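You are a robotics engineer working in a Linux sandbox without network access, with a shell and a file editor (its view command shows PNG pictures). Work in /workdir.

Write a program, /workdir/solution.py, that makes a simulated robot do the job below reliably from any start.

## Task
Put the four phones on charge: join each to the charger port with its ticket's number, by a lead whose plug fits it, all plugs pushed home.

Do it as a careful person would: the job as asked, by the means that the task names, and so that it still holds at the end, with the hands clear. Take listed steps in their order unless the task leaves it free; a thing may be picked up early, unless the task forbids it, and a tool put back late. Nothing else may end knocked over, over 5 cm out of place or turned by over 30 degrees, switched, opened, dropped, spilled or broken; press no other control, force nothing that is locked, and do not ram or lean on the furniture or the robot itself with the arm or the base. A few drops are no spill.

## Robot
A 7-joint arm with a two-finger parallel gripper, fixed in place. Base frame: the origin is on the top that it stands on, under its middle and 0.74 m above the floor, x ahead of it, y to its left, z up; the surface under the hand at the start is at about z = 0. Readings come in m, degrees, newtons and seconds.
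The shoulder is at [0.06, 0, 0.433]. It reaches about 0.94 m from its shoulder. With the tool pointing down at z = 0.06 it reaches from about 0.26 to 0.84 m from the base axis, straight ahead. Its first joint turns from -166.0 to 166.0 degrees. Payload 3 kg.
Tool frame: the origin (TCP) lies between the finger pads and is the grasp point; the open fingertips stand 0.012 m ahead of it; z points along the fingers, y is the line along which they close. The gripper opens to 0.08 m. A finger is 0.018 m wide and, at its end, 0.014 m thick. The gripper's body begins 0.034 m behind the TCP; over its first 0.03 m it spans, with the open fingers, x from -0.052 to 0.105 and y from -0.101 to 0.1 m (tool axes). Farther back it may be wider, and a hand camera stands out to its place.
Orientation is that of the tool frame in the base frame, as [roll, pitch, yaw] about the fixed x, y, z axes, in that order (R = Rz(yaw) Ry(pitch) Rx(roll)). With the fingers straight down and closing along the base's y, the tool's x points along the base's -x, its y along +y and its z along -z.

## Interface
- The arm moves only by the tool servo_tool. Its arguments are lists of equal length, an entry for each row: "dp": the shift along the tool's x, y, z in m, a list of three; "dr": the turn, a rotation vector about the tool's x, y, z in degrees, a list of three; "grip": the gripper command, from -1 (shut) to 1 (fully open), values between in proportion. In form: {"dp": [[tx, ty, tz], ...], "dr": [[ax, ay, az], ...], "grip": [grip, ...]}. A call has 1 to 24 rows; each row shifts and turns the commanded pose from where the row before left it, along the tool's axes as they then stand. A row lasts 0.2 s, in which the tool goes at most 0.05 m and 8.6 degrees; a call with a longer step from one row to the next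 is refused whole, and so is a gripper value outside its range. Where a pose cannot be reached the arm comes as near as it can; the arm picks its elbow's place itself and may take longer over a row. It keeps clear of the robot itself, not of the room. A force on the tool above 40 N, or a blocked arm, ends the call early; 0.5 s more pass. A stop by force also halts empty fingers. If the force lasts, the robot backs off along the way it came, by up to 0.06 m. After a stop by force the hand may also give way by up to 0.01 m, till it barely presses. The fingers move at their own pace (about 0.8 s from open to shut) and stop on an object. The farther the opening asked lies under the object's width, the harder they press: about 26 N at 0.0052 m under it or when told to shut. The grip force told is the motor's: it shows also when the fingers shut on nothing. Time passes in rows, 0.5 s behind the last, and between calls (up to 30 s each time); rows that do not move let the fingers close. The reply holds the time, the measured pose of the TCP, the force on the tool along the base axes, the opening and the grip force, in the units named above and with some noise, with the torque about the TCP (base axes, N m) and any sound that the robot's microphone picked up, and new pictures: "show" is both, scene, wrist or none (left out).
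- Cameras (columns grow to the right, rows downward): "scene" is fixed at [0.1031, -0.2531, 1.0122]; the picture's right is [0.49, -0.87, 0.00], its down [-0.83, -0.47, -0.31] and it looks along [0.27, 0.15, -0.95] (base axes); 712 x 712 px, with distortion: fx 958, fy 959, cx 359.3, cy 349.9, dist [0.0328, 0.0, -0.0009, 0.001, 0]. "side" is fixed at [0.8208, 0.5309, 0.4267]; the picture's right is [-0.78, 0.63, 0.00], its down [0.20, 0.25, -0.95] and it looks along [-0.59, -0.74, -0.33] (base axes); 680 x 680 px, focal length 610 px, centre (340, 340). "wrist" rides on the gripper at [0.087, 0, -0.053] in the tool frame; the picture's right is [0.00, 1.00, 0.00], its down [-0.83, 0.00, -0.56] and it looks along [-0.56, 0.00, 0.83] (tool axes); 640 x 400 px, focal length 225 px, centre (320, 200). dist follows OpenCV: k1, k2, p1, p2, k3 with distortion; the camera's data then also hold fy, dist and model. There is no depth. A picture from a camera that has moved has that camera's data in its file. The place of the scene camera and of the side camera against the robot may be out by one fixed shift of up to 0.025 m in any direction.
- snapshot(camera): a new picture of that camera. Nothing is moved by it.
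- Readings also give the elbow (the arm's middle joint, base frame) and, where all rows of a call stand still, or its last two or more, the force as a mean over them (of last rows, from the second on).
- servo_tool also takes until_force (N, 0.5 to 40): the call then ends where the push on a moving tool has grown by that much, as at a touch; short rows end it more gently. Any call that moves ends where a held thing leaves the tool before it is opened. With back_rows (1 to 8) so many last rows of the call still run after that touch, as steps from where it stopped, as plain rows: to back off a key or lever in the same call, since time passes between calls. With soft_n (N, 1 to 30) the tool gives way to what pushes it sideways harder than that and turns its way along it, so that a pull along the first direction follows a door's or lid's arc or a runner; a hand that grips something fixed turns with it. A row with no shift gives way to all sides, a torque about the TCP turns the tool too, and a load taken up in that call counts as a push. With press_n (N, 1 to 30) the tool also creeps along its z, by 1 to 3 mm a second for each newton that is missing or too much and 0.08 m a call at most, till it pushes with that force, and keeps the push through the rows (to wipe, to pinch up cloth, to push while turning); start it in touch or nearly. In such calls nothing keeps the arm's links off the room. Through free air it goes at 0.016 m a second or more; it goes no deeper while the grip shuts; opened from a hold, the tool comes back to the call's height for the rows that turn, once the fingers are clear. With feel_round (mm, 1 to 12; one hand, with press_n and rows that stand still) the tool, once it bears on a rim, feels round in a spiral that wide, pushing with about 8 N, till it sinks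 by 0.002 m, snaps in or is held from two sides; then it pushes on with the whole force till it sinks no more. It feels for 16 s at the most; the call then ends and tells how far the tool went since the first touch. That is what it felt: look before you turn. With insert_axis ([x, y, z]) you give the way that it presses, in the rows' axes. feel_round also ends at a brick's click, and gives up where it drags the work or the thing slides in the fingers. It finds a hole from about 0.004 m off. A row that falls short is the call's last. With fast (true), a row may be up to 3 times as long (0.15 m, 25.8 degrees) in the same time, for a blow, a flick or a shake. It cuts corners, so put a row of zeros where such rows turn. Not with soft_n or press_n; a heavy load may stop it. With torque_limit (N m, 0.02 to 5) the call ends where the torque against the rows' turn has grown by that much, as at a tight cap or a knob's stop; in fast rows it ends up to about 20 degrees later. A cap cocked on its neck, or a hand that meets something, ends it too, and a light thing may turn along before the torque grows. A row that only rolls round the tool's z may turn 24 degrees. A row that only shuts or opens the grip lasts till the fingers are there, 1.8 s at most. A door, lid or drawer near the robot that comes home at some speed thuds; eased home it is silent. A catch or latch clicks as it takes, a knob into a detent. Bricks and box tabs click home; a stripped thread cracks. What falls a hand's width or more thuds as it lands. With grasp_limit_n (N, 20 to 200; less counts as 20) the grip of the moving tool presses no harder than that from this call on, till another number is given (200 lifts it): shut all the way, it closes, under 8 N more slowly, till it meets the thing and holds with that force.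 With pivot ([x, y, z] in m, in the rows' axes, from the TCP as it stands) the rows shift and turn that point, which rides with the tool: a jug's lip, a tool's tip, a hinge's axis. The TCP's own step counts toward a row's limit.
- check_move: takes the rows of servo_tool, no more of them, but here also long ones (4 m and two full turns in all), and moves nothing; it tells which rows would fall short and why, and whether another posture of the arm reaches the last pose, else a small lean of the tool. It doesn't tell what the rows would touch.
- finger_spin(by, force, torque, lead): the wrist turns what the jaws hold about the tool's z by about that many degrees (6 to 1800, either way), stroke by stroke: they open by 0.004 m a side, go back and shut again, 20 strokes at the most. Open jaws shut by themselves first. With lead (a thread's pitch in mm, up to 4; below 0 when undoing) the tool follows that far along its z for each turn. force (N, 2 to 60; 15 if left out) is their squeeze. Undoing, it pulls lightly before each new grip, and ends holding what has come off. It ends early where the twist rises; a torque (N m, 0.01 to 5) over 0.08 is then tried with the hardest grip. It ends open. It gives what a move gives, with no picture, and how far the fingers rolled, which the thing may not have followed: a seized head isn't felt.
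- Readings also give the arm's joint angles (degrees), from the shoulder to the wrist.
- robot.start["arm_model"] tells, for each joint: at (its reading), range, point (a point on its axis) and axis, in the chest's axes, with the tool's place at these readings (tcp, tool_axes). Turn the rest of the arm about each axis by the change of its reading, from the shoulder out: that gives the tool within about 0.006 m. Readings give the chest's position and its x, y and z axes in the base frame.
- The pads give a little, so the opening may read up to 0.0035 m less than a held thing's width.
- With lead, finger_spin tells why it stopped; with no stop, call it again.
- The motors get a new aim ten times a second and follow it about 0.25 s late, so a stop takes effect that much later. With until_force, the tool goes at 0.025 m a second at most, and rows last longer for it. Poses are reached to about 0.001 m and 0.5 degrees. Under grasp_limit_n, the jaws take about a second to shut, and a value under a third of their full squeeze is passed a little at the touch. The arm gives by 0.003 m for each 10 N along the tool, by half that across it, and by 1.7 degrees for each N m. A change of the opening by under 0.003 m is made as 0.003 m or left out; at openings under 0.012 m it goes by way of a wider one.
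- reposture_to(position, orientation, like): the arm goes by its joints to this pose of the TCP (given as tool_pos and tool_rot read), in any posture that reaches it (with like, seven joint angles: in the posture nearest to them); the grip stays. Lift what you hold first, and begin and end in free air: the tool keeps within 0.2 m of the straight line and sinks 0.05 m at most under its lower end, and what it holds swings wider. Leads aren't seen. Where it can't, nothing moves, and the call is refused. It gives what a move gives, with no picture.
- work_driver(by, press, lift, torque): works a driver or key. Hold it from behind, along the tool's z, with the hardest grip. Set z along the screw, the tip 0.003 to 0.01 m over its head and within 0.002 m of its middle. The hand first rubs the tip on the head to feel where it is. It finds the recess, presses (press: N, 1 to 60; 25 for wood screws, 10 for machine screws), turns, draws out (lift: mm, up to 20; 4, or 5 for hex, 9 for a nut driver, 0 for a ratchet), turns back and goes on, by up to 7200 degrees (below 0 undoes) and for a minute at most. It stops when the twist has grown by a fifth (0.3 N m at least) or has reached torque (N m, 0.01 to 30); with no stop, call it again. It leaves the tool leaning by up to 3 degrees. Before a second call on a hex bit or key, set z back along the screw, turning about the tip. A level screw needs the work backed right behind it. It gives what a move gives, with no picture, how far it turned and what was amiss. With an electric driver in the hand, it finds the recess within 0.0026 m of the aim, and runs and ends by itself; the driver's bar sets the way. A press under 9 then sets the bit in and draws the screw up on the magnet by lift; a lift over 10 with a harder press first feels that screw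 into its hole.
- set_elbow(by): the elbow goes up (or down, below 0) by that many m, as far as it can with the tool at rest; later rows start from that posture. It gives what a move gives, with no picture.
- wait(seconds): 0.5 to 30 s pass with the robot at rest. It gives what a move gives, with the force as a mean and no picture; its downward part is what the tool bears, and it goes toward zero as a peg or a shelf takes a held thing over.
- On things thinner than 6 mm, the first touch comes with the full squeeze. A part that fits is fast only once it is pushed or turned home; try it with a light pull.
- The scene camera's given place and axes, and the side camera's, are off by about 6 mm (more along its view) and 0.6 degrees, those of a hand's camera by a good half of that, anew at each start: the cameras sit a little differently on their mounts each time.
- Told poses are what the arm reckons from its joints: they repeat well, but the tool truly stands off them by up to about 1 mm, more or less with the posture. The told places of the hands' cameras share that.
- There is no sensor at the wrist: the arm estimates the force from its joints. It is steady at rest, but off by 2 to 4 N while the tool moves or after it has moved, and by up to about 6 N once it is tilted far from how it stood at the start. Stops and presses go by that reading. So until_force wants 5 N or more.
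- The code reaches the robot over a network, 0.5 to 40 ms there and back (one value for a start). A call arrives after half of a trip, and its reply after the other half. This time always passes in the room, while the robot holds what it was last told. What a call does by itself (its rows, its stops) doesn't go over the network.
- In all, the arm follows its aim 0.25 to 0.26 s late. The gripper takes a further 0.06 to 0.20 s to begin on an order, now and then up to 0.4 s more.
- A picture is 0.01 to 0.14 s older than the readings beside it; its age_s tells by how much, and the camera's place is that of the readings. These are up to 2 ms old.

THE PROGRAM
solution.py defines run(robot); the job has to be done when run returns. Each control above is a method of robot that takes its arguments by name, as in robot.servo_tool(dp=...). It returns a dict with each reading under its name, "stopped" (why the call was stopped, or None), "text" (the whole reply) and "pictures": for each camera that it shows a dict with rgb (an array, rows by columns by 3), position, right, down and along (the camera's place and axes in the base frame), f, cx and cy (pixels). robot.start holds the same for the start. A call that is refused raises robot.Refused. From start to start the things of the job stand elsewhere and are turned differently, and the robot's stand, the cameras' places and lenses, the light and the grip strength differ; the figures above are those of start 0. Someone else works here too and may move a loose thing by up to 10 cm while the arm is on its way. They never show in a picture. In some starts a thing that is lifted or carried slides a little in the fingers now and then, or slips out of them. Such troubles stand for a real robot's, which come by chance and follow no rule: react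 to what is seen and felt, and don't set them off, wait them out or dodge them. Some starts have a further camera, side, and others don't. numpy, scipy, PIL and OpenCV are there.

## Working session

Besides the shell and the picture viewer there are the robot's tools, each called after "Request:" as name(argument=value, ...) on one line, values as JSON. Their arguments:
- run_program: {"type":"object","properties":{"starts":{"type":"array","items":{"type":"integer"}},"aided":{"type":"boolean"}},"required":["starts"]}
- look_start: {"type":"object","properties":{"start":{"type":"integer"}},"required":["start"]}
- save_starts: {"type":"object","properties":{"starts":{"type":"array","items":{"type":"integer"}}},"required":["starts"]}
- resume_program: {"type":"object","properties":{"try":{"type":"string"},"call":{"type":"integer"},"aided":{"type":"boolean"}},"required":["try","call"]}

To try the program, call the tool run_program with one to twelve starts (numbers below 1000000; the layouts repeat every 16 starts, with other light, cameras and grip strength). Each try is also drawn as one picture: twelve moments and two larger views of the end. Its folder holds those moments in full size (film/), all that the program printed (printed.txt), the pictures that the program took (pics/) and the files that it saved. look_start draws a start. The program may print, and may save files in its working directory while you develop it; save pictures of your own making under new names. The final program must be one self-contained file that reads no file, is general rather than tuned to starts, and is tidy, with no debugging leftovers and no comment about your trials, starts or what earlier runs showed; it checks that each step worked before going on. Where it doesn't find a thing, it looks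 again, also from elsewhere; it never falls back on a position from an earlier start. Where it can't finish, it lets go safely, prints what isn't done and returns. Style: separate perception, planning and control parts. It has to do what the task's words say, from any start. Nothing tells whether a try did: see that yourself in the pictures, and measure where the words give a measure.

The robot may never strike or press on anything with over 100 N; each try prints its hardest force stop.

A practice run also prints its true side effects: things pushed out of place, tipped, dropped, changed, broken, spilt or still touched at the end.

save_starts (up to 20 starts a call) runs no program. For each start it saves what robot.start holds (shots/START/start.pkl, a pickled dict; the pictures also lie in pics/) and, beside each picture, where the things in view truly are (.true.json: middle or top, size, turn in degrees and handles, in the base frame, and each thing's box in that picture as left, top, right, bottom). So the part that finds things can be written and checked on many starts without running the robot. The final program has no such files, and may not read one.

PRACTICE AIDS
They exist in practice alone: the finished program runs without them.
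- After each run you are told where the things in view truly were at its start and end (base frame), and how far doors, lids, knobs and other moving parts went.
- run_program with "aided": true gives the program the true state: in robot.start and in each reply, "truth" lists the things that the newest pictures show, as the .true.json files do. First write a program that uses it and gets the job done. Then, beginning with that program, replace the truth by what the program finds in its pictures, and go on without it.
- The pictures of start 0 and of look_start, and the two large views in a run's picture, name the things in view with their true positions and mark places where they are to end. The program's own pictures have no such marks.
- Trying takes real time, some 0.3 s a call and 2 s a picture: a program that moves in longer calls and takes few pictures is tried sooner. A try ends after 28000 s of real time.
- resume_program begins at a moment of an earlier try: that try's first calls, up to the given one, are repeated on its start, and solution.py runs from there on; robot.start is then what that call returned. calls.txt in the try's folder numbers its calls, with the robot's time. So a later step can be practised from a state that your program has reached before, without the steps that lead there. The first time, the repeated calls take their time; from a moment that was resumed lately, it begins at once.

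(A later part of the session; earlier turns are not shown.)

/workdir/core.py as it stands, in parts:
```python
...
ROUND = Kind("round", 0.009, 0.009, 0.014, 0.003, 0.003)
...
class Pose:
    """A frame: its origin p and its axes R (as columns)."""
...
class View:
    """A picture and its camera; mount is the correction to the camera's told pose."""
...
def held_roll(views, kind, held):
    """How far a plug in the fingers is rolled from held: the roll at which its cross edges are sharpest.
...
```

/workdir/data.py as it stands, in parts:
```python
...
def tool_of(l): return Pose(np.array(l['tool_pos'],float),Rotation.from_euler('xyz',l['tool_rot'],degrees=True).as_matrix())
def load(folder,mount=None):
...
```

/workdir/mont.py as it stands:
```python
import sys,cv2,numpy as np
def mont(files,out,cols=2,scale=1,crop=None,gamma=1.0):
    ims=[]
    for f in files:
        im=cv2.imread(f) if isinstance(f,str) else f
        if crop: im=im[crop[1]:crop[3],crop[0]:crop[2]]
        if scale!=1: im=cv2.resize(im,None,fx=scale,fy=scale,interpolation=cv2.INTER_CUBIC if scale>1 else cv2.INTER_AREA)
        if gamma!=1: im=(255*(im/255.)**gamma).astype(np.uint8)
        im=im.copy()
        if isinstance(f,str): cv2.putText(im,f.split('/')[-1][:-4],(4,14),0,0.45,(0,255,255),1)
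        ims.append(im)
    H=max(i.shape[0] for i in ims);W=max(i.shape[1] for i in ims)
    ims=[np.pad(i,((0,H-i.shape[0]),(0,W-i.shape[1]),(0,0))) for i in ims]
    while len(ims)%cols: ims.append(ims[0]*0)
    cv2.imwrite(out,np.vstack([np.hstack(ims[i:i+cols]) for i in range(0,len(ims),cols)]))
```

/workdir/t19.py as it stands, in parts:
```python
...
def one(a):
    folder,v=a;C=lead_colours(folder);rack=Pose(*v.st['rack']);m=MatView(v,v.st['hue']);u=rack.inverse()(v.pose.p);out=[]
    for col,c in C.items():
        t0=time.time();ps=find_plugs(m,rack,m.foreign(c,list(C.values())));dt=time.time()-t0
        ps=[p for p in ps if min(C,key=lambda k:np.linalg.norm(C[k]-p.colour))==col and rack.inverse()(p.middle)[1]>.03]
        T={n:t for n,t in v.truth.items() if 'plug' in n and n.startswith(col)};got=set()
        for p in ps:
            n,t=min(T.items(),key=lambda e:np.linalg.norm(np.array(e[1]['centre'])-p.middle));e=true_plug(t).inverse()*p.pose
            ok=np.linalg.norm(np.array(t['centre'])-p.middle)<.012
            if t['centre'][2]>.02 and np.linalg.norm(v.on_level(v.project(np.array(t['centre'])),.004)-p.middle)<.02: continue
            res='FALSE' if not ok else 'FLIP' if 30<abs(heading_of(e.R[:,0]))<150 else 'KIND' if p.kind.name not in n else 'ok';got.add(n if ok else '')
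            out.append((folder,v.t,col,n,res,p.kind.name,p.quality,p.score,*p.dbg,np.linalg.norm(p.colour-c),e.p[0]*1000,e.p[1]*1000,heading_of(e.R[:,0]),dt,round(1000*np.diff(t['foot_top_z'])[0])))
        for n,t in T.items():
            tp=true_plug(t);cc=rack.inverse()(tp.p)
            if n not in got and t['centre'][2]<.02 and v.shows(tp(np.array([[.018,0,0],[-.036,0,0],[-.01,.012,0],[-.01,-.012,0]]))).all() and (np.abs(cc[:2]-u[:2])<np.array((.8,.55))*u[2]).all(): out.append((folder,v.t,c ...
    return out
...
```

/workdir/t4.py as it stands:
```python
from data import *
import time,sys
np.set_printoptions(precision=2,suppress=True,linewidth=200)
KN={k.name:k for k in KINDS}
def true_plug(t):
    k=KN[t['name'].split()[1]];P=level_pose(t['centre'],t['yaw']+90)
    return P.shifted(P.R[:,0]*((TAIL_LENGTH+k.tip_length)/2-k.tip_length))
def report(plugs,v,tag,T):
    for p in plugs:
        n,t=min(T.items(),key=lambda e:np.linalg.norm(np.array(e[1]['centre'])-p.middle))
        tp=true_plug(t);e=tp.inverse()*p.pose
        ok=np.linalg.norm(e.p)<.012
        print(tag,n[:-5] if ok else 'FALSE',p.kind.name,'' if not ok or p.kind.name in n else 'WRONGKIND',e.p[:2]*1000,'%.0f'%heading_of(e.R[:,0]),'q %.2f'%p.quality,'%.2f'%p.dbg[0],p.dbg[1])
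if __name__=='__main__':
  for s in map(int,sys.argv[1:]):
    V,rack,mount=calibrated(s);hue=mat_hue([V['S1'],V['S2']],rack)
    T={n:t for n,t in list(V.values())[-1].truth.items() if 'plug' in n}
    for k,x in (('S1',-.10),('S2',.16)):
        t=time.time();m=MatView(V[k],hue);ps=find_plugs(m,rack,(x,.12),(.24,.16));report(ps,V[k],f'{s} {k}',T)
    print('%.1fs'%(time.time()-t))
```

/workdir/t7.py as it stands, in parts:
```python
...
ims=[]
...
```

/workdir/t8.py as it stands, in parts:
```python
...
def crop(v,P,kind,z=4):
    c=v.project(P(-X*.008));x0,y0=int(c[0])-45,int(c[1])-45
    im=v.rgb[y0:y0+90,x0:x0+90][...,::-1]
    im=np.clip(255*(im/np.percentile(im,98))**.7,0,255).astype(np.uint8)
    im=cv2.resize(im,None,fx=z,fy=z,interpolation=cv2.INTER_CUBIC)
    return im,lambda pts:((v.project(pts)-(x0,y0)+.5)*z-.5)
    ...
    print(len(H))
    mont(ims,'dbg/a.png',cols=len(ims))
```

Request:
run_program(starts=[48,51,54,61], aided=true)

```text
start 48: the program ran to its end; ended at 586 s after 448 calls; force stops 1, the hardest at 40 N; side effects: none; picture: runs/014_start48/film.png
truly, at the start (base frame, m): black charging lead middle [0.655, -0.287, 0.002]; black wide plug middle [0.534, -0.306, 0.004], turned 112.0 degrees; black round plug middle [0.553, -0.359, 0.004], turned 112.0 degrees; white charging lead middle [0.533, -0.089, 0.003]; white wide plug middle [0.467, -0.193, 0.004], turned 159.0 degrees; white flat plug middle [0.52, -0.21, 0.004], turned 159.0 degrees; grey charging lead middle [0.528, -0.054, 0.003]; grey wide plug middle [0.434, -0.149, 0.005], turned 122.0 degrees; grey round plug middle [0.416, -0.084, 0.004], turned 130.0 degrees; orange charging lead middle [0.289, 0.096, 0.002]; orange wide plug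 middle [0.265, -0.024, 0.004], turned 155.0 degrees; orange flat plug middle [0.214, 0.001, 0.004], turned 155.0 degrees
truly, at the end (base frame, m): black charging lead middle [0.479, -0.177, 0.018]; black wide plug middle [0.38, -0.244, 0.039], turned 135.0 degrees; black round plug middle [0.426, -0.293, 0.035], turned 135.0 degrees; white charging lead middle [0.45, -0.184, 0.017]; white wide plug middle [0.332, -0.196, 0.039], turned 135.0 degrees; white flat plug middle [0.484, -0.346, 0.035], turned 135.0 degrees; grey charging lead middle [0.388, -0.143, 0.022]; grey wide plug middle [0.308, -0.172, 0.039], turned 135.0 degrees; grey round plug middle [0.259, -0.127, 0.035], turned 134.0 degrees; orange charging lead middle [0.356, -0.067, 0.017]; orange wide plug middle [0.356, -0.22, 0.039], turned 135.0 degrees; orange flat plug middle [0.206, -0.068, 0.035], turned 135.0 degrees; black customer phone middle [0.426, -0.404, 0.035], turned 135.0 degrees; blue customer phone middle [0.38, -0.339, 0.035], turned 135.0 degrees; red customer phone middle [0.213, -0.172, 0.035], turned 134.0 degrees
All four phones are joined to their ports.

start 51: the program ran to its end; ended at 1123 s after 1014 calls; force stops 2, the hardest at 43 N; side effects: none; picture: runs/014_start51/film.png
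truly, at the start (base frame, m): black charging lead middle [0.617, 0.203, 0.002]; black wide plug middle [0.661, 0.088, 0.004], turned -146.0 degrees; black round plug middle [0.709, 0.117, 0.004], turned -146.0 degrees; white charging lead middle [0.429, 0.323, 0.002]; white wide plug middle [0.406, 0.202, 0.004], turned -177.0 degrees; white flat plug middle [0.462, 0.206, 0.004], turned -177.0 degrees; grey charging lead middle [0.327, 0.284, 0.003]; grey wide plug middle [0.304, 0.163, 0.004], turned 156.0 degrees; grey round plug middle [0.252, 0.184, 0.004], turned 156.0 degrees; orange charging lead middle [0.32, 0.349, 0.002]; orange wide plug middle [0.302, 0.227, 0.004], turned 158.0 degrees; orange flat plug middle [0.25, 0.249, 0.004], turned 158.0 degrees; blue customer phone middle [0.508, 0.029, 0.035], turned 180.0 degrees; black customer phone middle [0.587, 0.016, 0.035], turned 180.0 degrees; red customer phone middle [0.272, 0.029, 0.035], turned 180.0 degrees; white customer phone middle [0.193, 0.016, 0.035], turned 180.0 degrees
truly, at the end (base frame, m): black charging lead middle [0.462, 0.213, 0.017]; black wide plug middle [0.441, 0.097, 0.038], turned -180.0 degrees; black round plug middle [0.508, 0.094, 0.035], turned 180.0 degrees; white charging lead middle [0.485, 0.204, 0.015]; white wide plug middle [0.374, 0.099, 0.038], turned 177.0 degrees; white flat plug middle [0.587, 0.097, 0.035], turned 180.0 degrees; grey charging lead middle [0.298, 0.229, 0.022]; grey wide plug middle [0.345, 0.175, 0.007], turned 178.0 degrees; grey round plug middle [0.292, 0.113, 0.006], turned -177.0 degrees; orange charging lead middle [0.296, 0.204, 0.017]; orange wide plug middle [0.406, 0.097, 0.039], turned -177.0 degrees; orange flat plug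 middle [0.194, 0.098, 0.035], turned 176.0 degrees; blue customer phone middle [0.508, 0.029, 0.035], turned -180.0 degrees; black customer phone middle [0.587, 0.016, 0.035], turned 180.0 degrees; red customer phone middle [0.272, 0.029, 0.035], turned 180.0 degrees; white customer phone middle [0.193, 0.016, 0.035], turned 180.0 degrees
Not done: no plug is home in port 4, the phone with ticket 4.

start 54: the program ran to its end; ended at 769 s after 641 calls; force stops 0; side effects: none; picture: runs/014_start54/film.png
truly, at the start (base frame, m): black charging lead middle [0.52, 0.319, 0.004]; black wide plug middle [0.545, 0.19, 0.005], turned -153.0 degrees; black round plug middle [0.597, 0.229, 0.004], turned -161.0 degrees; white charging lead middle [0.495, 0.286, 0.003]; white wide plug middle [0.402, 0.205, 0.004], turned 146.0 degrees; white flat plug middle [0.448, 0.174, 0.004], turned 145.0 degrees; grey charging lead middle [0.318, 0.304, 0.002]; grey wide plug middle [0.344, 0.184, 0.004], turned 179.0 degrees; grey round plug middle [0.288, 0.183, 0.004], turned 179.0 degrees; orange charging lead middle [0.153, 0.356, 0.002]; orange wide plug middle [0.213, 0.248, 0.004], turned -164.0 degrees; orange flat plug middle [0.159, 0.234, 0.004], turned -164.0 degrees; blue customer phone middle [0.508, 0.029, 0.035], turned 180.0 degrees; black customer phone middle [0.587, 0.016, 0.035], turned 180.0 degrees
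truly, at the end (base frame, m): black charging lead middle [0.497, 0.209, 0.014]; black wide plug middle [0.441, 0.097, 0.039], turned -179.0 degrees; black round plug middle [0.509, 0.094, 0.035], turned 179.0 degrees; white charging lead middle [0.473, 0.203, 0.019]; white wide plug middle [0.373, 0.097, 0.039], turned 180.0 degrees; white flat plug middle [0.587, 0.097, 0.035], turned -180.0 degrees; grey charging lead middle [0.331, 0.209, 0.017]; grey wide plug middle [0.339, 0.097, 0.039], turned 180.0 degrees; grey round plug middle [0.272, 0.094, 0.035], turned 180.0 degrees; orange charging lead middle [0.36, 0.217, 0.015]; orange wide plug middle [0.407, 0.097, 0.039], turned 0.0 degrees; orange flat plug middle [0.323, 0.196, 0.007], turned 40.0 degrees; blue customer phone middle [0.508, 0.029, 0.035], turned 179.0 degrees; black customer phone middle [0.587, 0.016, 0.035], turned -180.0 degrees; red customer phone middle [0.272, 0.029, 0.035], turned 180.0 degrees; white customer phone middle [0.193, 0.016, 0.035], turned 180.0 degrees
Not done: no plug is home in the phone with ticket 2.

start 61: the program ran to its end; ended at 459 s after 366 calls; force stops 1, the hardest at 40 N; side effects: none; picture: runs/014_start61/film.png
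truly, at the start (base frame, m): black charging lead middle [0.637, 0.441, 0.0]; black wide plug middle [0.602, 0.323, 0.004], turned 176.0 degrees; black round plug middle [0.658, 0.317, 0.004], turned 176.0 degrees; white charging lead middle [0.489, 0.313, 0.002]; white wide plug middle [0.516, 0.193, 0.004], turned -154.0 degrees; white flat plug middle [0.565, 0.219, 0.004], turned -154.0 degrees; grey charging lead middle [0.449, 0.357, 0.003]; grey wide plug middle [0.442, 0.235, 0.004], turned 166.0 degrees; grey round plug middle [0.386, 0.247, 0.004], turned 165.0 degrees; orange charging lead middle [0.123, 0.293, 0.002]; orange wide plug middle [0.216, 0.212, 0.004], turned -144.0 degrees; orange flat plug middle [0.169, 0.18, 0.004], turned -144.0 degrees
truly, at the end (base frame, m): black charging lead middle [0.513, 0.263, 0.018]; black wide plug middle [0.491, 0.146, 0.039], turned -180.0 degrees; black round plug middle [0.558, 0.144, 0.035], turned 180.0 degrees; white charging lead middle [0.529, 0.254, 0.017]; white wide plug middle [0.423, 0.147, 0.039], turned 180.0 degrees; white flat plug middle [0.637, 0.147, 0.035], turned 180.0 degrees; grey charging lead middle [0.373, 0.261, 0.015]; grey wide plug middle [0.389, 0.147, 0.038], turned 180.0 degrees; grey round plug middle [0.322, 0.144, 0.035], turned 180.0 degrees; orange charging lead middle [0.347, 0.254, 0.018]; orange wide plug middle [0.457, 0.147, 0.039], turned -180.0 degrees; orange flat plug middle [0.244, 0.147, 0.035], turned 180.0 degrees; black customer phone middle [0.637, 0.066, 0.035], turned 180.0 degrees; blue customer phone middle [0.558, 0.079, 0.035], turned 180.0 degrees; red customer phone middle [0.322, 0.079, 0.035], turned -180.0 degrees
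All four phones are joined to their ports.
```

```bash
cd /workdir; python3 sm.py 014_start48 014_start51 014_start54 014_start61 | cut -c1-230
```

```text
== 014_start48
 roll_for [phone 2] = -22.0000
29 t19 wide[11, -4]: (0.4349, -0.1479 -148,q0.98) take[8,h-148,at -16]=0.0007 in=True
53 t57 wide[14, -6]: (0.4684, -0.192 -111,q0.96) take[8,h-111,at -16]=0.0009 in=True
77 t88 wide[10, -12]: (0.266, -0.0233 -115,q0.99) take[8,h-115,at -16]=0.0010 roll -5.0 in=False LAY_DOWN
141 t177 wide[10, -12]: untwist (0.287, -0.0442 -152,q0.98) take[8,h-152,at -16]=0.0009 in=True
166 t212 flat[10, -12]: (0.2182, -0.0039 -171,q0.98) take[32,h-171,at -19]=0.0008 in=True
190 t243 flat[10, -12]: out in=True
208 t269 round[11, -4]: untwist (0.3906, -0.0811 -116,q0.93) !!FORCE(217 touch_mat) take[8,h-116,at -16]=0.0012 in=True
233 t303 flat[14, -6]: untwist (0.5163, -0.2123 -66,q0.97) take[8,h-66,at -16]=0.0009 roll -6.0 in=False LAY_DOWN
299 t402 flat[14, -6]: (0.5252, -0.2299 -107,q0.96) take[8,h-107,at -16]=0.0008 roll -13.5 in=False LAY_DOWN
361 t488 flat[14, -6]: (0.5288, -0.2417 -105,q0.97) take[8,h-105,at -16]=0.0010 roll -5.5 in=True
386 t518 wide[7, -4]: (0.535, -0.306 -157,q0.97) take[8,h-157,at -16]=0.0008 in=True
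410 t546 round[7, -4]: (0.5535, -0.3559 -115,q0.97) take[8,h-115,at -16]=0.0011 in=True review=True
== 014_start51
 roll_for [phone 2] = -38.0000
32 t19 wide[14, -6]: (0.4067, 0.2028 -87,q0.98) take[8,h-87,at -16]=0.0013 in=True
56 t60 wide[12, -4]: (0.3042, 0.1638 -114,q0.98) take[8,h-114,at -16]=0.0010 in=True
80 t89 wide[10, -12]: (0.3023, 0.2277 -111,q0.98) take[8,h-111,at -16]=0.0009 in=True
104 t117 flat[10, -12]: (0.2496, 0.2482 -112,q0.99) take[8,h-112,at -16]=0.0008 in=True
128 t150 flat[10, -12]: out in=True
147 t175 flat[14, -6]: untwist (0.4713, 0.1741 -40,q0.97) take[8,h-54,at -34]=0.0000 roll 12.0 in=True
173 t207 round[12, -4]: (0.2308, 0.1526 -85,q0.91) TOW take[6,h-103,along 12]=0.0000
196 t232 round[12, -4]: NOTFOUND TOW
229 t257 round[12, -4]: (0.3443, 0.1353 -128,q0.59) take[20,h-86,at -17M]=0.0037 LAY_DOWN !!SOUND(255 lay_down pop) review=False
270 t292 wide[12, -4]: (0.2541, 0.1361 -102,q0.91) !!FORCE(280 touch_mat) take[20,h-102,at 5M]=0.0011 LAY_DOWN
290 t316 wide[12, -4]: (0.3345, 0.1705 -63,q0.96) take[8,h-35,at -16]=0.0010 LAY_DOWN
308 t338 wide[12, -4]: untwist (0.3513, 0.1755 -45,q0.95) take[8,h-45,at -16]=0.0009 roll 13.4 in=False LAY_DOWN
362 t402 round[12, -4]: NOTFOUND TOW (0.3462, 0.1816 -44,q0.96) take[6,h143,along 10]=None
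407 t446 wide[6, -4]: untwist (0.6617, 0.0879 -56,q0.98) TOW take[6,h-55,along 8]=-0.0001
425 t467 wide[6, -4]: (0.6387, 0.148 -55,q0.99) take[8,h-55,at -16]=0.0009 in=True
449 t497 round[6, -4]: (0.7077, 0.1193 -55,q0.98) take[8,h-69,at -16]=0.0009 in=True
473 t525 wide[12, -4]: (0.3458, 0.1814 -43,q0.96) take[8,h-43,at -16]=0.0012 LAY_DOWN
491 t547 wide[12, -4]: (0.3473, 0.1675 -44,q0.97) take[8,h-44,at -16]=0.0010 roll 14.2 in=False LAY_DOWN
544 t609 wide[12, -4]: (0.3868, 0.2445 -39,q0.91) take[8,h-39,at -16]=0.0012 LAY_DOWN
568 t639 wide[12, -4]: untwist (0.3693, 0.2983 -13,q0.97) take[8,h-13,at -16]=0.0009 LAY_DOWN
587 t665 round[12, -4]: NOTFOUND TOW (0.3713, 0.2943 -55,q0.96)
617 t693 round[12, -4]: NOTFOUND TOW (0.3714, 0.2945 -55,q0.96)
647 t721 round[12, -4]: NOTFOUND TOW (0.3712, 0.2946 -55,q0.95)
677 t750 round[12, -4]: NOTFOUND TOW (0.3713, 0.2946 -55,q0.95)
707 t778 wide[12, -4]: (0.3711, 0.2945 -55,q0.95) take[8,h-55,at -16]=0.0012 roll 14.4 in=False LAY_DOWN
741 t815 wide[12, -4]: untwist (0.383, 0.2817 -50,q0.96) take[8,h-50,at -16]=0.0007 LAY_DOWN
760 t839 wide[12, -4]: (0.3803, 0.2706 -62,q0.96) take[8,h-62,at -16]=0.0013 roll 16.5 in=False
811 t905 wide[12, -4]: untwist (0.3431, 0.1495 -99,q0.96) take[20,h-99,at -17]=0.0011 roll -8.5 !!FORCE(866 plug_in) in=False LAY_DOWN
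880 t1000 round[12, -4]: NOTFOUND TOW (0.3448, 0.1763 -92,q0.96)
910 t1028 round[12, -4]: NOTFOUND TOW (0.3448, 0.176 -91,q0.95)
940 t1056 round[12, -4]: NOTFOUND TOW (0.3447, 0.1762 -92,q0.97)
970 t1085 round[12, -4]: NOTFOUND TOW (0.3448, 0.1762 -91,q0.97) review=True
== 014_start54
 roll_for [phone 2] = -38.0000
35 t30 wide[11, -4]: (0.3432, 0.1841 -91,q0.97) take[8,h-91,at -16]=0.0009 in=True
59 t60 wide[14, -6]: (0.4015, 0.2058 -124,q0.96) take[8,h-124,at -16]=0.0011 in=True
83 t90 wide[10, -11]: (0.2125, 0.2484 -74,q0.98) take[20,h-74,at -17]=0.0006 roll -5.0 in=False LAY_DOWN
152 t189 wide[10, -11]: (0.3248, 0.2122 -52,q0.97) take[8,h-52,at -16]=0.0008 in=True
176 t218 flat[10, -11]: (0.1641, 0.2305 -157,q0.97) take[8,h175,at -16]=0.0009 LAY_DOWN
194 t245 flat[10, -11]: (0.3145, 0.239 -144,q0.92) take[8,h-144,at -16]=0.0012 LAY_DOWN
212 t268 flat[10, -11]: (0.3141, 0.2396 -138,q0.93) take[8,h-138,at -16]=0.0011 LAY_DOWN
230 t292 flat[10, -11]: (0.3169, 0.2376 -132,q0.97) take[8,h-132,at -16]=0.0006 LAY_DOWN
248 t314 wide[7, -5]: (0.5443, 0.1907 -61,q0.97) take[8,h-61,at -16]=0.0009 in=True
272 t341 round[7, -5]: (0.5985, 0.2298 -60,q0.95) take[8,h-60,at -16]=0.0010 in=True
296 t370 flat[10, -11]: (0.3127, 0.2411 -145,q0.95) take[8,h-145,at -16]=0.0007 roll -10.2 in=False LAY_DOWN
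341 t427 flat[10, -11]: untwist (0.3227, 0.2398 -87,q0.82) take[8,h-87,at 7M]=0.0004 LAY_DOWN
359 t450 flat[10, -11]: (0.3216, 0.222 -85,q0.86) take[8,h-113,at -16]=0.0015 LAY_DOWN
377 t471 flat[10, -11]: untwist (0.3236, 0.205 -76,q0.85) take[8,h-76,at -16]=None
389 t485 flat[10, -11]: (0.3258, 0.2043 -70,q0.84) take[8,h-70,at -5M]=0.0003 LAY_DOWN
406 t504 flat[10, -11]: (0.3207, 0.2004 -67,q0.84) take[8,h-67,at -16]=None
417 t516 flat[10, -11]: untwist (0.3227, 0.1994 -65,q0.83) take[8,h-65,at -5M]=0.0009 LAY_DOWN
435 t539 flat[10, -11]: (0.3229, 0.1935 -61,q0.85) take[8,h-61,at -16]=None
446 t551 round[11, -4]: (0.2855, 0.1846 -85,q0.88) take[8,h-85,at -16]=0.0006 in=True
470 t578 flat[14, -6]: untwist (0.4518, 0.1303 -109,q0.88) TOW take[6,h-56,along 30]=0.0000
497 t609 flat[14, -6]: (0.4514, 0.1083 -116,q0.82) TOW take[25,h-115,along 2]=None
513 t626 flat[14, -6]: (0.4516, 0.1083 -115,q0.83) TOW take[25,h-114,along 4]=0.0000
530 t645 flat[14, -6]: (0.5434, 0.1505 -125,q0.93) TOW take[6,h-59,along 14]=0.0000
550 t665 flat[14, -6]: (0.515, 0.173 -72,q0.92) take[8,h-72,at -34]=0.0002 roll 8.0 in=False LAY_DOWN
606 t735 flat[14, -6]: (0.5699, 0.1738 -89,q0.95) take[8,h-89,at -16]=0.0012 in=True review=True
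== 014_start61
 roll_for [phone 2] = -22.0000
29 t20 wide[11, -4]: (0.4422, 0.2362 -104,q0.97) take[8,h-104,at -16]=0.0007 roll -3.5 in=False LAY_DOWN
101 t140 wide[11, -4]: (0.4358, 0.247 -95,q0.96) take[8,h-95,at -16]=0.0009 in=True
125 t167 wide[14, -6]: (0.5158, 0.1947 -64,q0.97) take[8,h-64,at -16]=0.0008 roll 4.0 in=True
151 t200 wide[10, -13]: (0.2161, 0.2134 -54,q0.98) take[8,h-96,at -24M]=0.0000 LAY_DOWN !!FORCE(165 touch_mat)
168 t223 wide[10, -13]: (0.2929, 0.2071 -77,q0.98) take[8,h-77,at -16]=0.0011 in=True
192 t253 flat[10, -13]: (0.1765, 0.1794 -130,q0.99) TOW take[6,h-114,along 6]=0.0006
212 t273 flat[10, -13]: untwist (0.2987, 0.1953 -104,q0.98) take[8,h-104,at -16]=0.0010 in=True
237 t307 flat[10, -13]: out in=True
255 t330 round[11, -4]: untwist (0.3741, 0.2338 -60,q0.75) take[8,h-60,at -16]=0.0001 in=True
280 t360 flat[14, -6]: (0.5659, 0.2193 -66,q0.97) take[8,h-66,at -16]=0.0008 in=True
304 t391 wide[8, -4]: (0.6025, 0.324 -94,q0.98) take[8,h-94,at -16]=0.0008 in=True
328 t419 round[8, -4]: (0.6575, 0.3173 -41,q0.96) take[8,h-41,at -16]=0.0013 in=True review=True
```

```bash
cd /workdir; cat > hr.py <<'E'
from t7 import *
import pickle,glob,os
def helds2(folder):
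    L=pickle.load(open(f'runs/{folder}/log.pkl','rb'));last=None;pics=[];out=[]
    for i,(c,t,l) in enumerate(L):
        if 'tool_pos' in l: last=l
        if c=='snapshot' and t in('carry','measure_held'): 
            pics.append((l,last))
            if t=='measure_held': out[-1][0].append((l,last));pics=[]
        if c=='state' and t=='measure_held': out.append([pics[-2:],l]);pics=[]
    res=[]
    for pics,st in out:
        V=[View(l['pictures']['wrist'],tool_of(last),last['gripper_width'],st['mount']) for l,last in pics]
        k=KN[st['kind']];held=Pose(*st['held'])
        t=min((x for x in pics[-1][0]['truth'] if 'plug' in x['name']),key=lambda x:np.linalg.norm(np.array(x['centre'])-V[-1].tool.p))
        res.append(dict(f=folder,t0=pics[-1][1]['time'],V=V,k=k,held=held,t=t,w=pics[-1][1]['gripper_width'],seat=st['seat']))
    return res
if __name__=='__main__':
    from t8 import crop,draw
    D=[]
    for f in sorted(glob.glob('runs/01[2-9]_*')): D+=helds2(os.path.basename(f))
    for d in D:
        for v in d['V']: v.rgb=v.rgb.astype(np.uint8)
    pickle.dump(D,open('dbg/held.pkl','wb'))
    print(len(D),D[0]['t'])
E
OMP_NUM_THREADS=1 python3 hr.py; cat > t26.py <<'E'
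from hr import *
from t8 import crop,draw
D=pickle.load(open('dbg/held.pkl','rb'));ims=[]
for i,d in enumerate(D):
    for v in d['V']: v.rgb=v.rgb.astype(np.float32)
    if len(d['V'])<2 or d['k'] is ROUND or d['k'].name=='round' or d['seat'][0]<-.15: continue
    r=[held_roll(d['V'],d['k'],d['held'])]+[held_roll([v],d['k'],d['held']) for v in d['V']]
    h=1000*np.diff(d['t']['foot_top_z'])[0]
    if max(map(abs,r))>2.5: print(i,d['f'][-2:],d['t0'],d['t']['name'],'tilt',d['t']['tilt'],'h%.0f'%h,'w%.1f'%(d['w']*1000),np.array(r))
    if abs(r[0])>3 and len(ims)<16:
        for v in d['V']:
            im,fn=crop(v,v.tool*d['held'],d['k'],4);im=im[20:240,70:290].copy();cv2.putText(im,f'{i} {r[0]}',(4,14),0,.5,(0,255,255),1);ims.append(im)
mont(ims,'dbg/a.png',cols=6)
E
OMP_NUM_THREADS=1 python3 t26.py
```

```text
136 {'name': 'grey wide plug', 'centre': [0.39, 0.197, 0.051], 'size': [0.016, 0.008, 0.041], 'yaw': 179.0, 'tilt': 90, 'foot_top_z': [0.047, 0.056]}
93 48 107.0 orange wide plug tilt 90 h9 w14.9 [-5.   0.5 -0.5]
95 48 230.6 orange flat plug tilt 90 h8 w10.8 [-0.5 -4.5 -1. ]
98 48 326.7 white flat plug tilt 90 h7 w10.8 [ -6.    0.  -28.5]
99 48 418.3 white flat plug tilt 90 h9 w10.6 [-13.5  -6.5  -8. ]
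100 48 505.4 white flat plug tilt 90 h9 w10.6 [ -5.5  -6.5 -18.5]
108 51 195.3 white flat plug tilt 92 h9 w4.2 [12.   8.   6.5]
109 51 357.0 grey wide plug tilt 79 h25 w13.7 [33.5 35.  35. ]
112 51 563.5 grey wide plug tilt 82 h23 w13.5 [35.5 39.5 39. ]
113 51 793.8 grey wide plug tilt 90 h17 w13.5 [36. 43. 45.]
114 51 855.5 grey wide plug tilt 90 h14 w15.2 [16.5 17.5 17.5]
115 51 921.6 grey wide plug tilt 86 h12 w14.8 [-8.5 -3.  -0.5]
118 54 109.9 orange wide plug tilt 91 h10 w15.0 [-5.   1.5  0. ]
122 54 388.9 orange flat plug tilt 90 h12 w10.6 [-25.5 -25.  -22.5]
124 54 685.1 white flat plug tilt 88 h9 w3.9 [ 8.   2.  -4.5]
125 54 749.2 white flat plug tilt 89 h8 w10.8 [2.5 0.5 3. ]
126 61 45.8 grey wide plug tilt 90 h9 w14.9 [-3.5 -1.5 -1. ]
128 61 185.6 white wide plug tilt 90 h8 w14.9 [ 4. -1.  0.]
```

View /workdir/dbg/a.png

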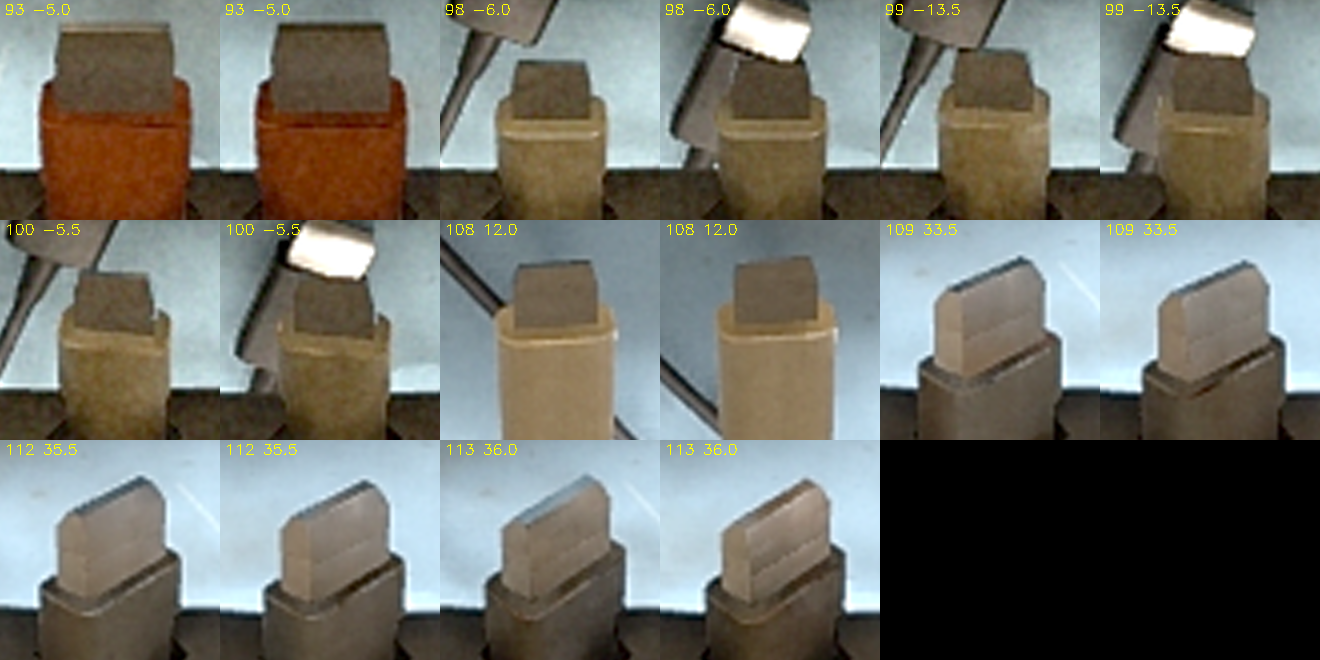

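```bash
cd /workdir && ls && wc -l src/*.py
```

```text
ba1.py
ba2.py
build.py
camlib.py
core.py
cv.py
data.py
dbg
dev.py
devlog.py
ed.py
hp.py
hr.py
ins.py
jam.py
jn.py
m3.py
mont.py
pics
rs.py
runs
shots
sm.py
solution.py
src
src_v10
src_v13
start0
t1.py
t10.py
t11.py
t12.py
t13.py
t14.py
t15.py
t16.py
t17.py
t18.py
t19.py
t2.py
t20.py
t21.py
t22.py
t23.py
t24.py
t25.py
t26.py
t3.py
t4.py
t5.py
t6.py
t7.py
t8.py
t9.py
tr.py
truthlib.py
vw.py
vw2.py
x1.py
x2.py
x3.py
x4.py
x5.py
x6.py
x7.py
x8.py
xbase.py
  134 src/a_geometry.py
   73 src/b_camera.py
  192 src/c_rack.py
  222 src/d_plugs.py
  328 src/e_plan.py
  106 src/g_arm.py
  480 src/h_job.py
 1535 total
```

```bash
cd /workdir && cat src/a_geometry.py src/b_camera.py
```

```text
"""Put four phones on charge: join each to the charger port with its ticket's number.

Parts: geometry and the sizes of things, perception, planning, control, and the job itself.
Lengths are in metres and angles in degrees unless a name says otherwise.
"""
import itertools
from dataclasses import dataclass, field
from functools import cached_property

import cv2
import numpy as np
from scipy import ndimage
from scipy.optimize import least_squares, linear_sum_assignment
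from scipy.spatial.transform import Rotation
from scipy.special import expit

# ======================================================================================
# Geometry and the sizes of things
# ======================================================================================

X, Y, Z = np.eye(3)

# Rack frame: x along the rack, y out of the sockets, z up; origin on the mat, under the
# middle of the charger's face.
PORT_X = (0.051, 0.017, -0.017, -0.051)
PORT_Z = 0.0385
LABEL_Y, LABEL_Z, LABEL_HALF = -0.0224, 0.064, (0.0139, 0.01615)
CRADLES = ((0.197, -0.1027), (0.118, -0.0835), (-0.118, -0.0835), (-0.197, -0.1027))
TICKET_Z, TICKET_HALF = 0.042, (0.01755, 0.0166)
SOCKET_Z = 0.035


@dataclass(frozen=True)
class Kind:
    """A kind of plug. Its frame: origin on the shoulder where the tip leaves the body, x to the tip."""
    name: str
    width: float
    thickness: float
    tip_length: float
    tip_width: float
    tip_thickness: float

    def on_edge(self):
        return Kind(self.name, self.thickness, self.width, self.tip_length, self.tip_thickness, self.tip_width)


WIDE = Kind("wide", 0.016, 0.008, 0.009, 0.012, 0.0045)
FLAT = Kind("flat", 0.012, 0.008, 0.0065, 0.0083, 0.0026)
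ROUND = Kind("round", 0.009, 0.009, 0.014, 0.003, 0.003)
KINDS = (FLAT, WIDE, ROUND)
BODY_LENGTH, TAIL_LENGTH = 0.022, 0.032
CORD_WIDTH, CORD_LENGTH, CORD_STEP = 0.0036, 0.38, 0.005

# The hand, in the tool frame.
FULL_OPENING = 0.08
CAMERA_AT = np.array([0.087, 0.0, -0.053])
FINGER = np.array([(side * x, y, z) for side in (-1, 1) for x, y, z in (
    (0.009, 0.0, 0.012), (0.009, 0.013, 0.012), (0.009, 0.0, -0.009), (0.0105, 0.025, -0.034),
    (0.0105, 0.002, -0.034))])
PAD_CORNERS = np.array([(0.0057, side * 0.0502, 0.0098) for side in (-1, 1)])
PALM_EDGE = np.array([0.018, 0.0, -0.034])
# The camera's heading, from the arm's own, with the last joint in the middle of its range; and how far it turns.
WRIST_MIDDLE, WRIST_RANGE = 225.0, 150.0


def unit(v):
    return np.asarray(v, float) / np.linalg.norm(v)


def turn(axis, degrees):
    return Rotation.from_rotvec(unit(axis) * np.radians(degrees)).as_matrix()


def heading_of(v):
    return float(np.degrees(np.arctan2(v[1], v[0])))


def wrap(degrees):
    return (degrees + 180.0) % 360.0 - 180.0


@dataclass
class Pose:
    """A frame: its origin p and its axes R (as columns)."""
    p: np.ndarray
    R: np.ndarray

    def __call__(self, points):
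        return np.asarray(points, float) @ self.R.T + self.p

    def __mul__(self, other):
        return Pose(self(other.p), self.R @ other.R)

    def inverse(self):
        return Pose(-self.R.T @ self.p, self.R.T)

    def shifted(self, by):
        return Pose(self.p + by, self.R)

    def nudged(self, change):
        """Shifted by change[:3] and turned by change[3:] (radians), along its own axes."""
        return self * Pose(np.asarray(change[:3], float), Rotation.from_rotvec(change[3:]).as_matrix())


def level_pose(p, heading):
    return Pose(np.asarray(p, float), turn(Z, heading))


def hand_axes(heading, lean=0.0, roll=0.0):
    """Tool axes for fingers down and the camera toward heading, leaning back and rolled."""
    return turn(Z, heading) @ turn(X, roll) @ np.diag([1.0, -1.0, -1.0]) @ turn(Y, lean)


def wrist_turn(pose):
    """How far the hand is turned from the middle of the wrist's range."""
    return wrap(heading_of(np.cross(Z, pose.R[:, 1])) - heading_of(pose.p) - WRIST_MIDDLE)


def by_the_front(start, goal):
    """The goal, behind a waypoint if the short way round would pass the end of the wrist's range."""
    swing = wrist_turn(goal) - wrist_turn(start)
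    if abs(swing) < 130:
        return [goal]
    middle = (start.p + goal.p) / 2
    middle[2] = max(start.p[2], goal.p[2])
    return [Pose(middle, hand_axes(heading_of(middle) + WRIST_MIDDLE + wrist_turn(start) + swing / 2, 15.0)), goal]


def camera_pose(at, heading, lean):
    """The tool pose that puts the hand camera at a point."""
    axes = hand_axes(heading, lean)
    return Pose(np.asarray(at, float) - axes @ CAMERA_AT, axes)



# ======================================================================================
# Perception: pictures
# ======================================================================================

class View:
    """A picture and its camera; mount is the correction to the camera's told pose."""

    def __init__(self, picture, tool=None, opening=None, mount=None):
        self.rgb = np.asarray(picture["rgb"], np.float32)[..., :3]
        u, _, vt = np.linalg.svd(np.array([picture["right"], picture["down"], picture["along"]], float).T)
        self.told = Pose(np.array(picture["position"], float), u @ vt)
        self.pose = self.told if mount is None else self.told.nudged(mount)
        self.focal = np.array([picture["f"], picture.get("fy", picture["f"])], float)
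        self.centre = np.array([picture["cx"], picture["cy"]], float)
        self.k1 = float(picture.get("dist", [0.0])[0])
        self.tool, self.opening = tool, opening

    def project(self, points, pose=None):
        pose = pose or self.pose
        q = (np.asarray(points, float) - pose.p) @ pose.R
        q = q[..., :2] / np.maximum(q[..., 2:], 1e-3)
        return q * (1 + self.k1 * (q * q).sum(-1, keepdims=True)) * self.focal + self.centre

    def rays(self, pixels):
        q = (np.asarray(pixels, float) - self.centre) / self.focal
        q = q / (1 + self.k1 * (q * q).sum(-1, keepdims=True))
        return np.concatenate([q, np.ones_like(q[..., :1])], -1) @ self.pose.R.T

    def on_level(self, pixels, z):
        """Where the rays of these pixels meet the height z."""
        ray = self.rays(pixels)
        return self.pose.p + ray * (z - self.pose.p[2]) / np.minimum(ray[..., 2:], -1e-3)

    def inside(self, pixels, margin=2.0):
        size = np.array(self.rgb.shape[1::-1]) - 1
        return np.all((pixels >= margin) & (pixels <= size - margin), -1)

    @cached_property
    def open_ground(self):
        """1 where the picture shows the room, 0 where it shows the hand."""
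        mask = np.ones(self.rgb.shape[:2], np.float32)
        if self.tool is not None:
            for side in (-1, 1):
                corners = (FINGER + Y * self.opening / 2) * (1, side, 1)
                outline = cv2.convexHull(np.round(self.project(self.tool(corners))).astype(np.int32))
                cv2.fillConvexPoly(mask, outline, 0.0)
            mask[int(self.project(self.tool(PALM_EDGE))[1]):] = 0.0
            mask = cv2.erode(mask, np.ones((7, 7), np.uint8))
        return mask

    def shows(self, points):
        pixels = self.project(points)
        ahead = (points - self.pose.p) @ self.pose.R[:, 2] > 0.02
        return ahead & self.inside(pixels) & (sample_image(self.open_ground, pixels) > 0.5)

    def sample(self, points, image=None):
        return sample_image(self.rgb if image is None else image, self.project(points))


def sample_image(image, pixels):
    """The image's values at an array of (column, row) places."""
    flat = np.asarray(pixels, np.float32).reshape(-1, pixels.shape[-2] if pixels.ndim > 1 else 1, 2)
    values = cv2.remap(image, flat[..., 0], flat[..., 1], cv2.INTER_LINEAR, borderMode=cv2.BORDER_REPLICATE)
    return values.reshape(pixels.shape[:-1] + image.shape[2:])


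def plane_grid(centre, right, down, half, step):
    """Points of a picture laid on a plane."""
    u, v = (np.arange(-round(h / step), round(h / step) + 1) * step for h in half)
    return centre + u[None, :, None] * right + v[:, None, None] * down
```

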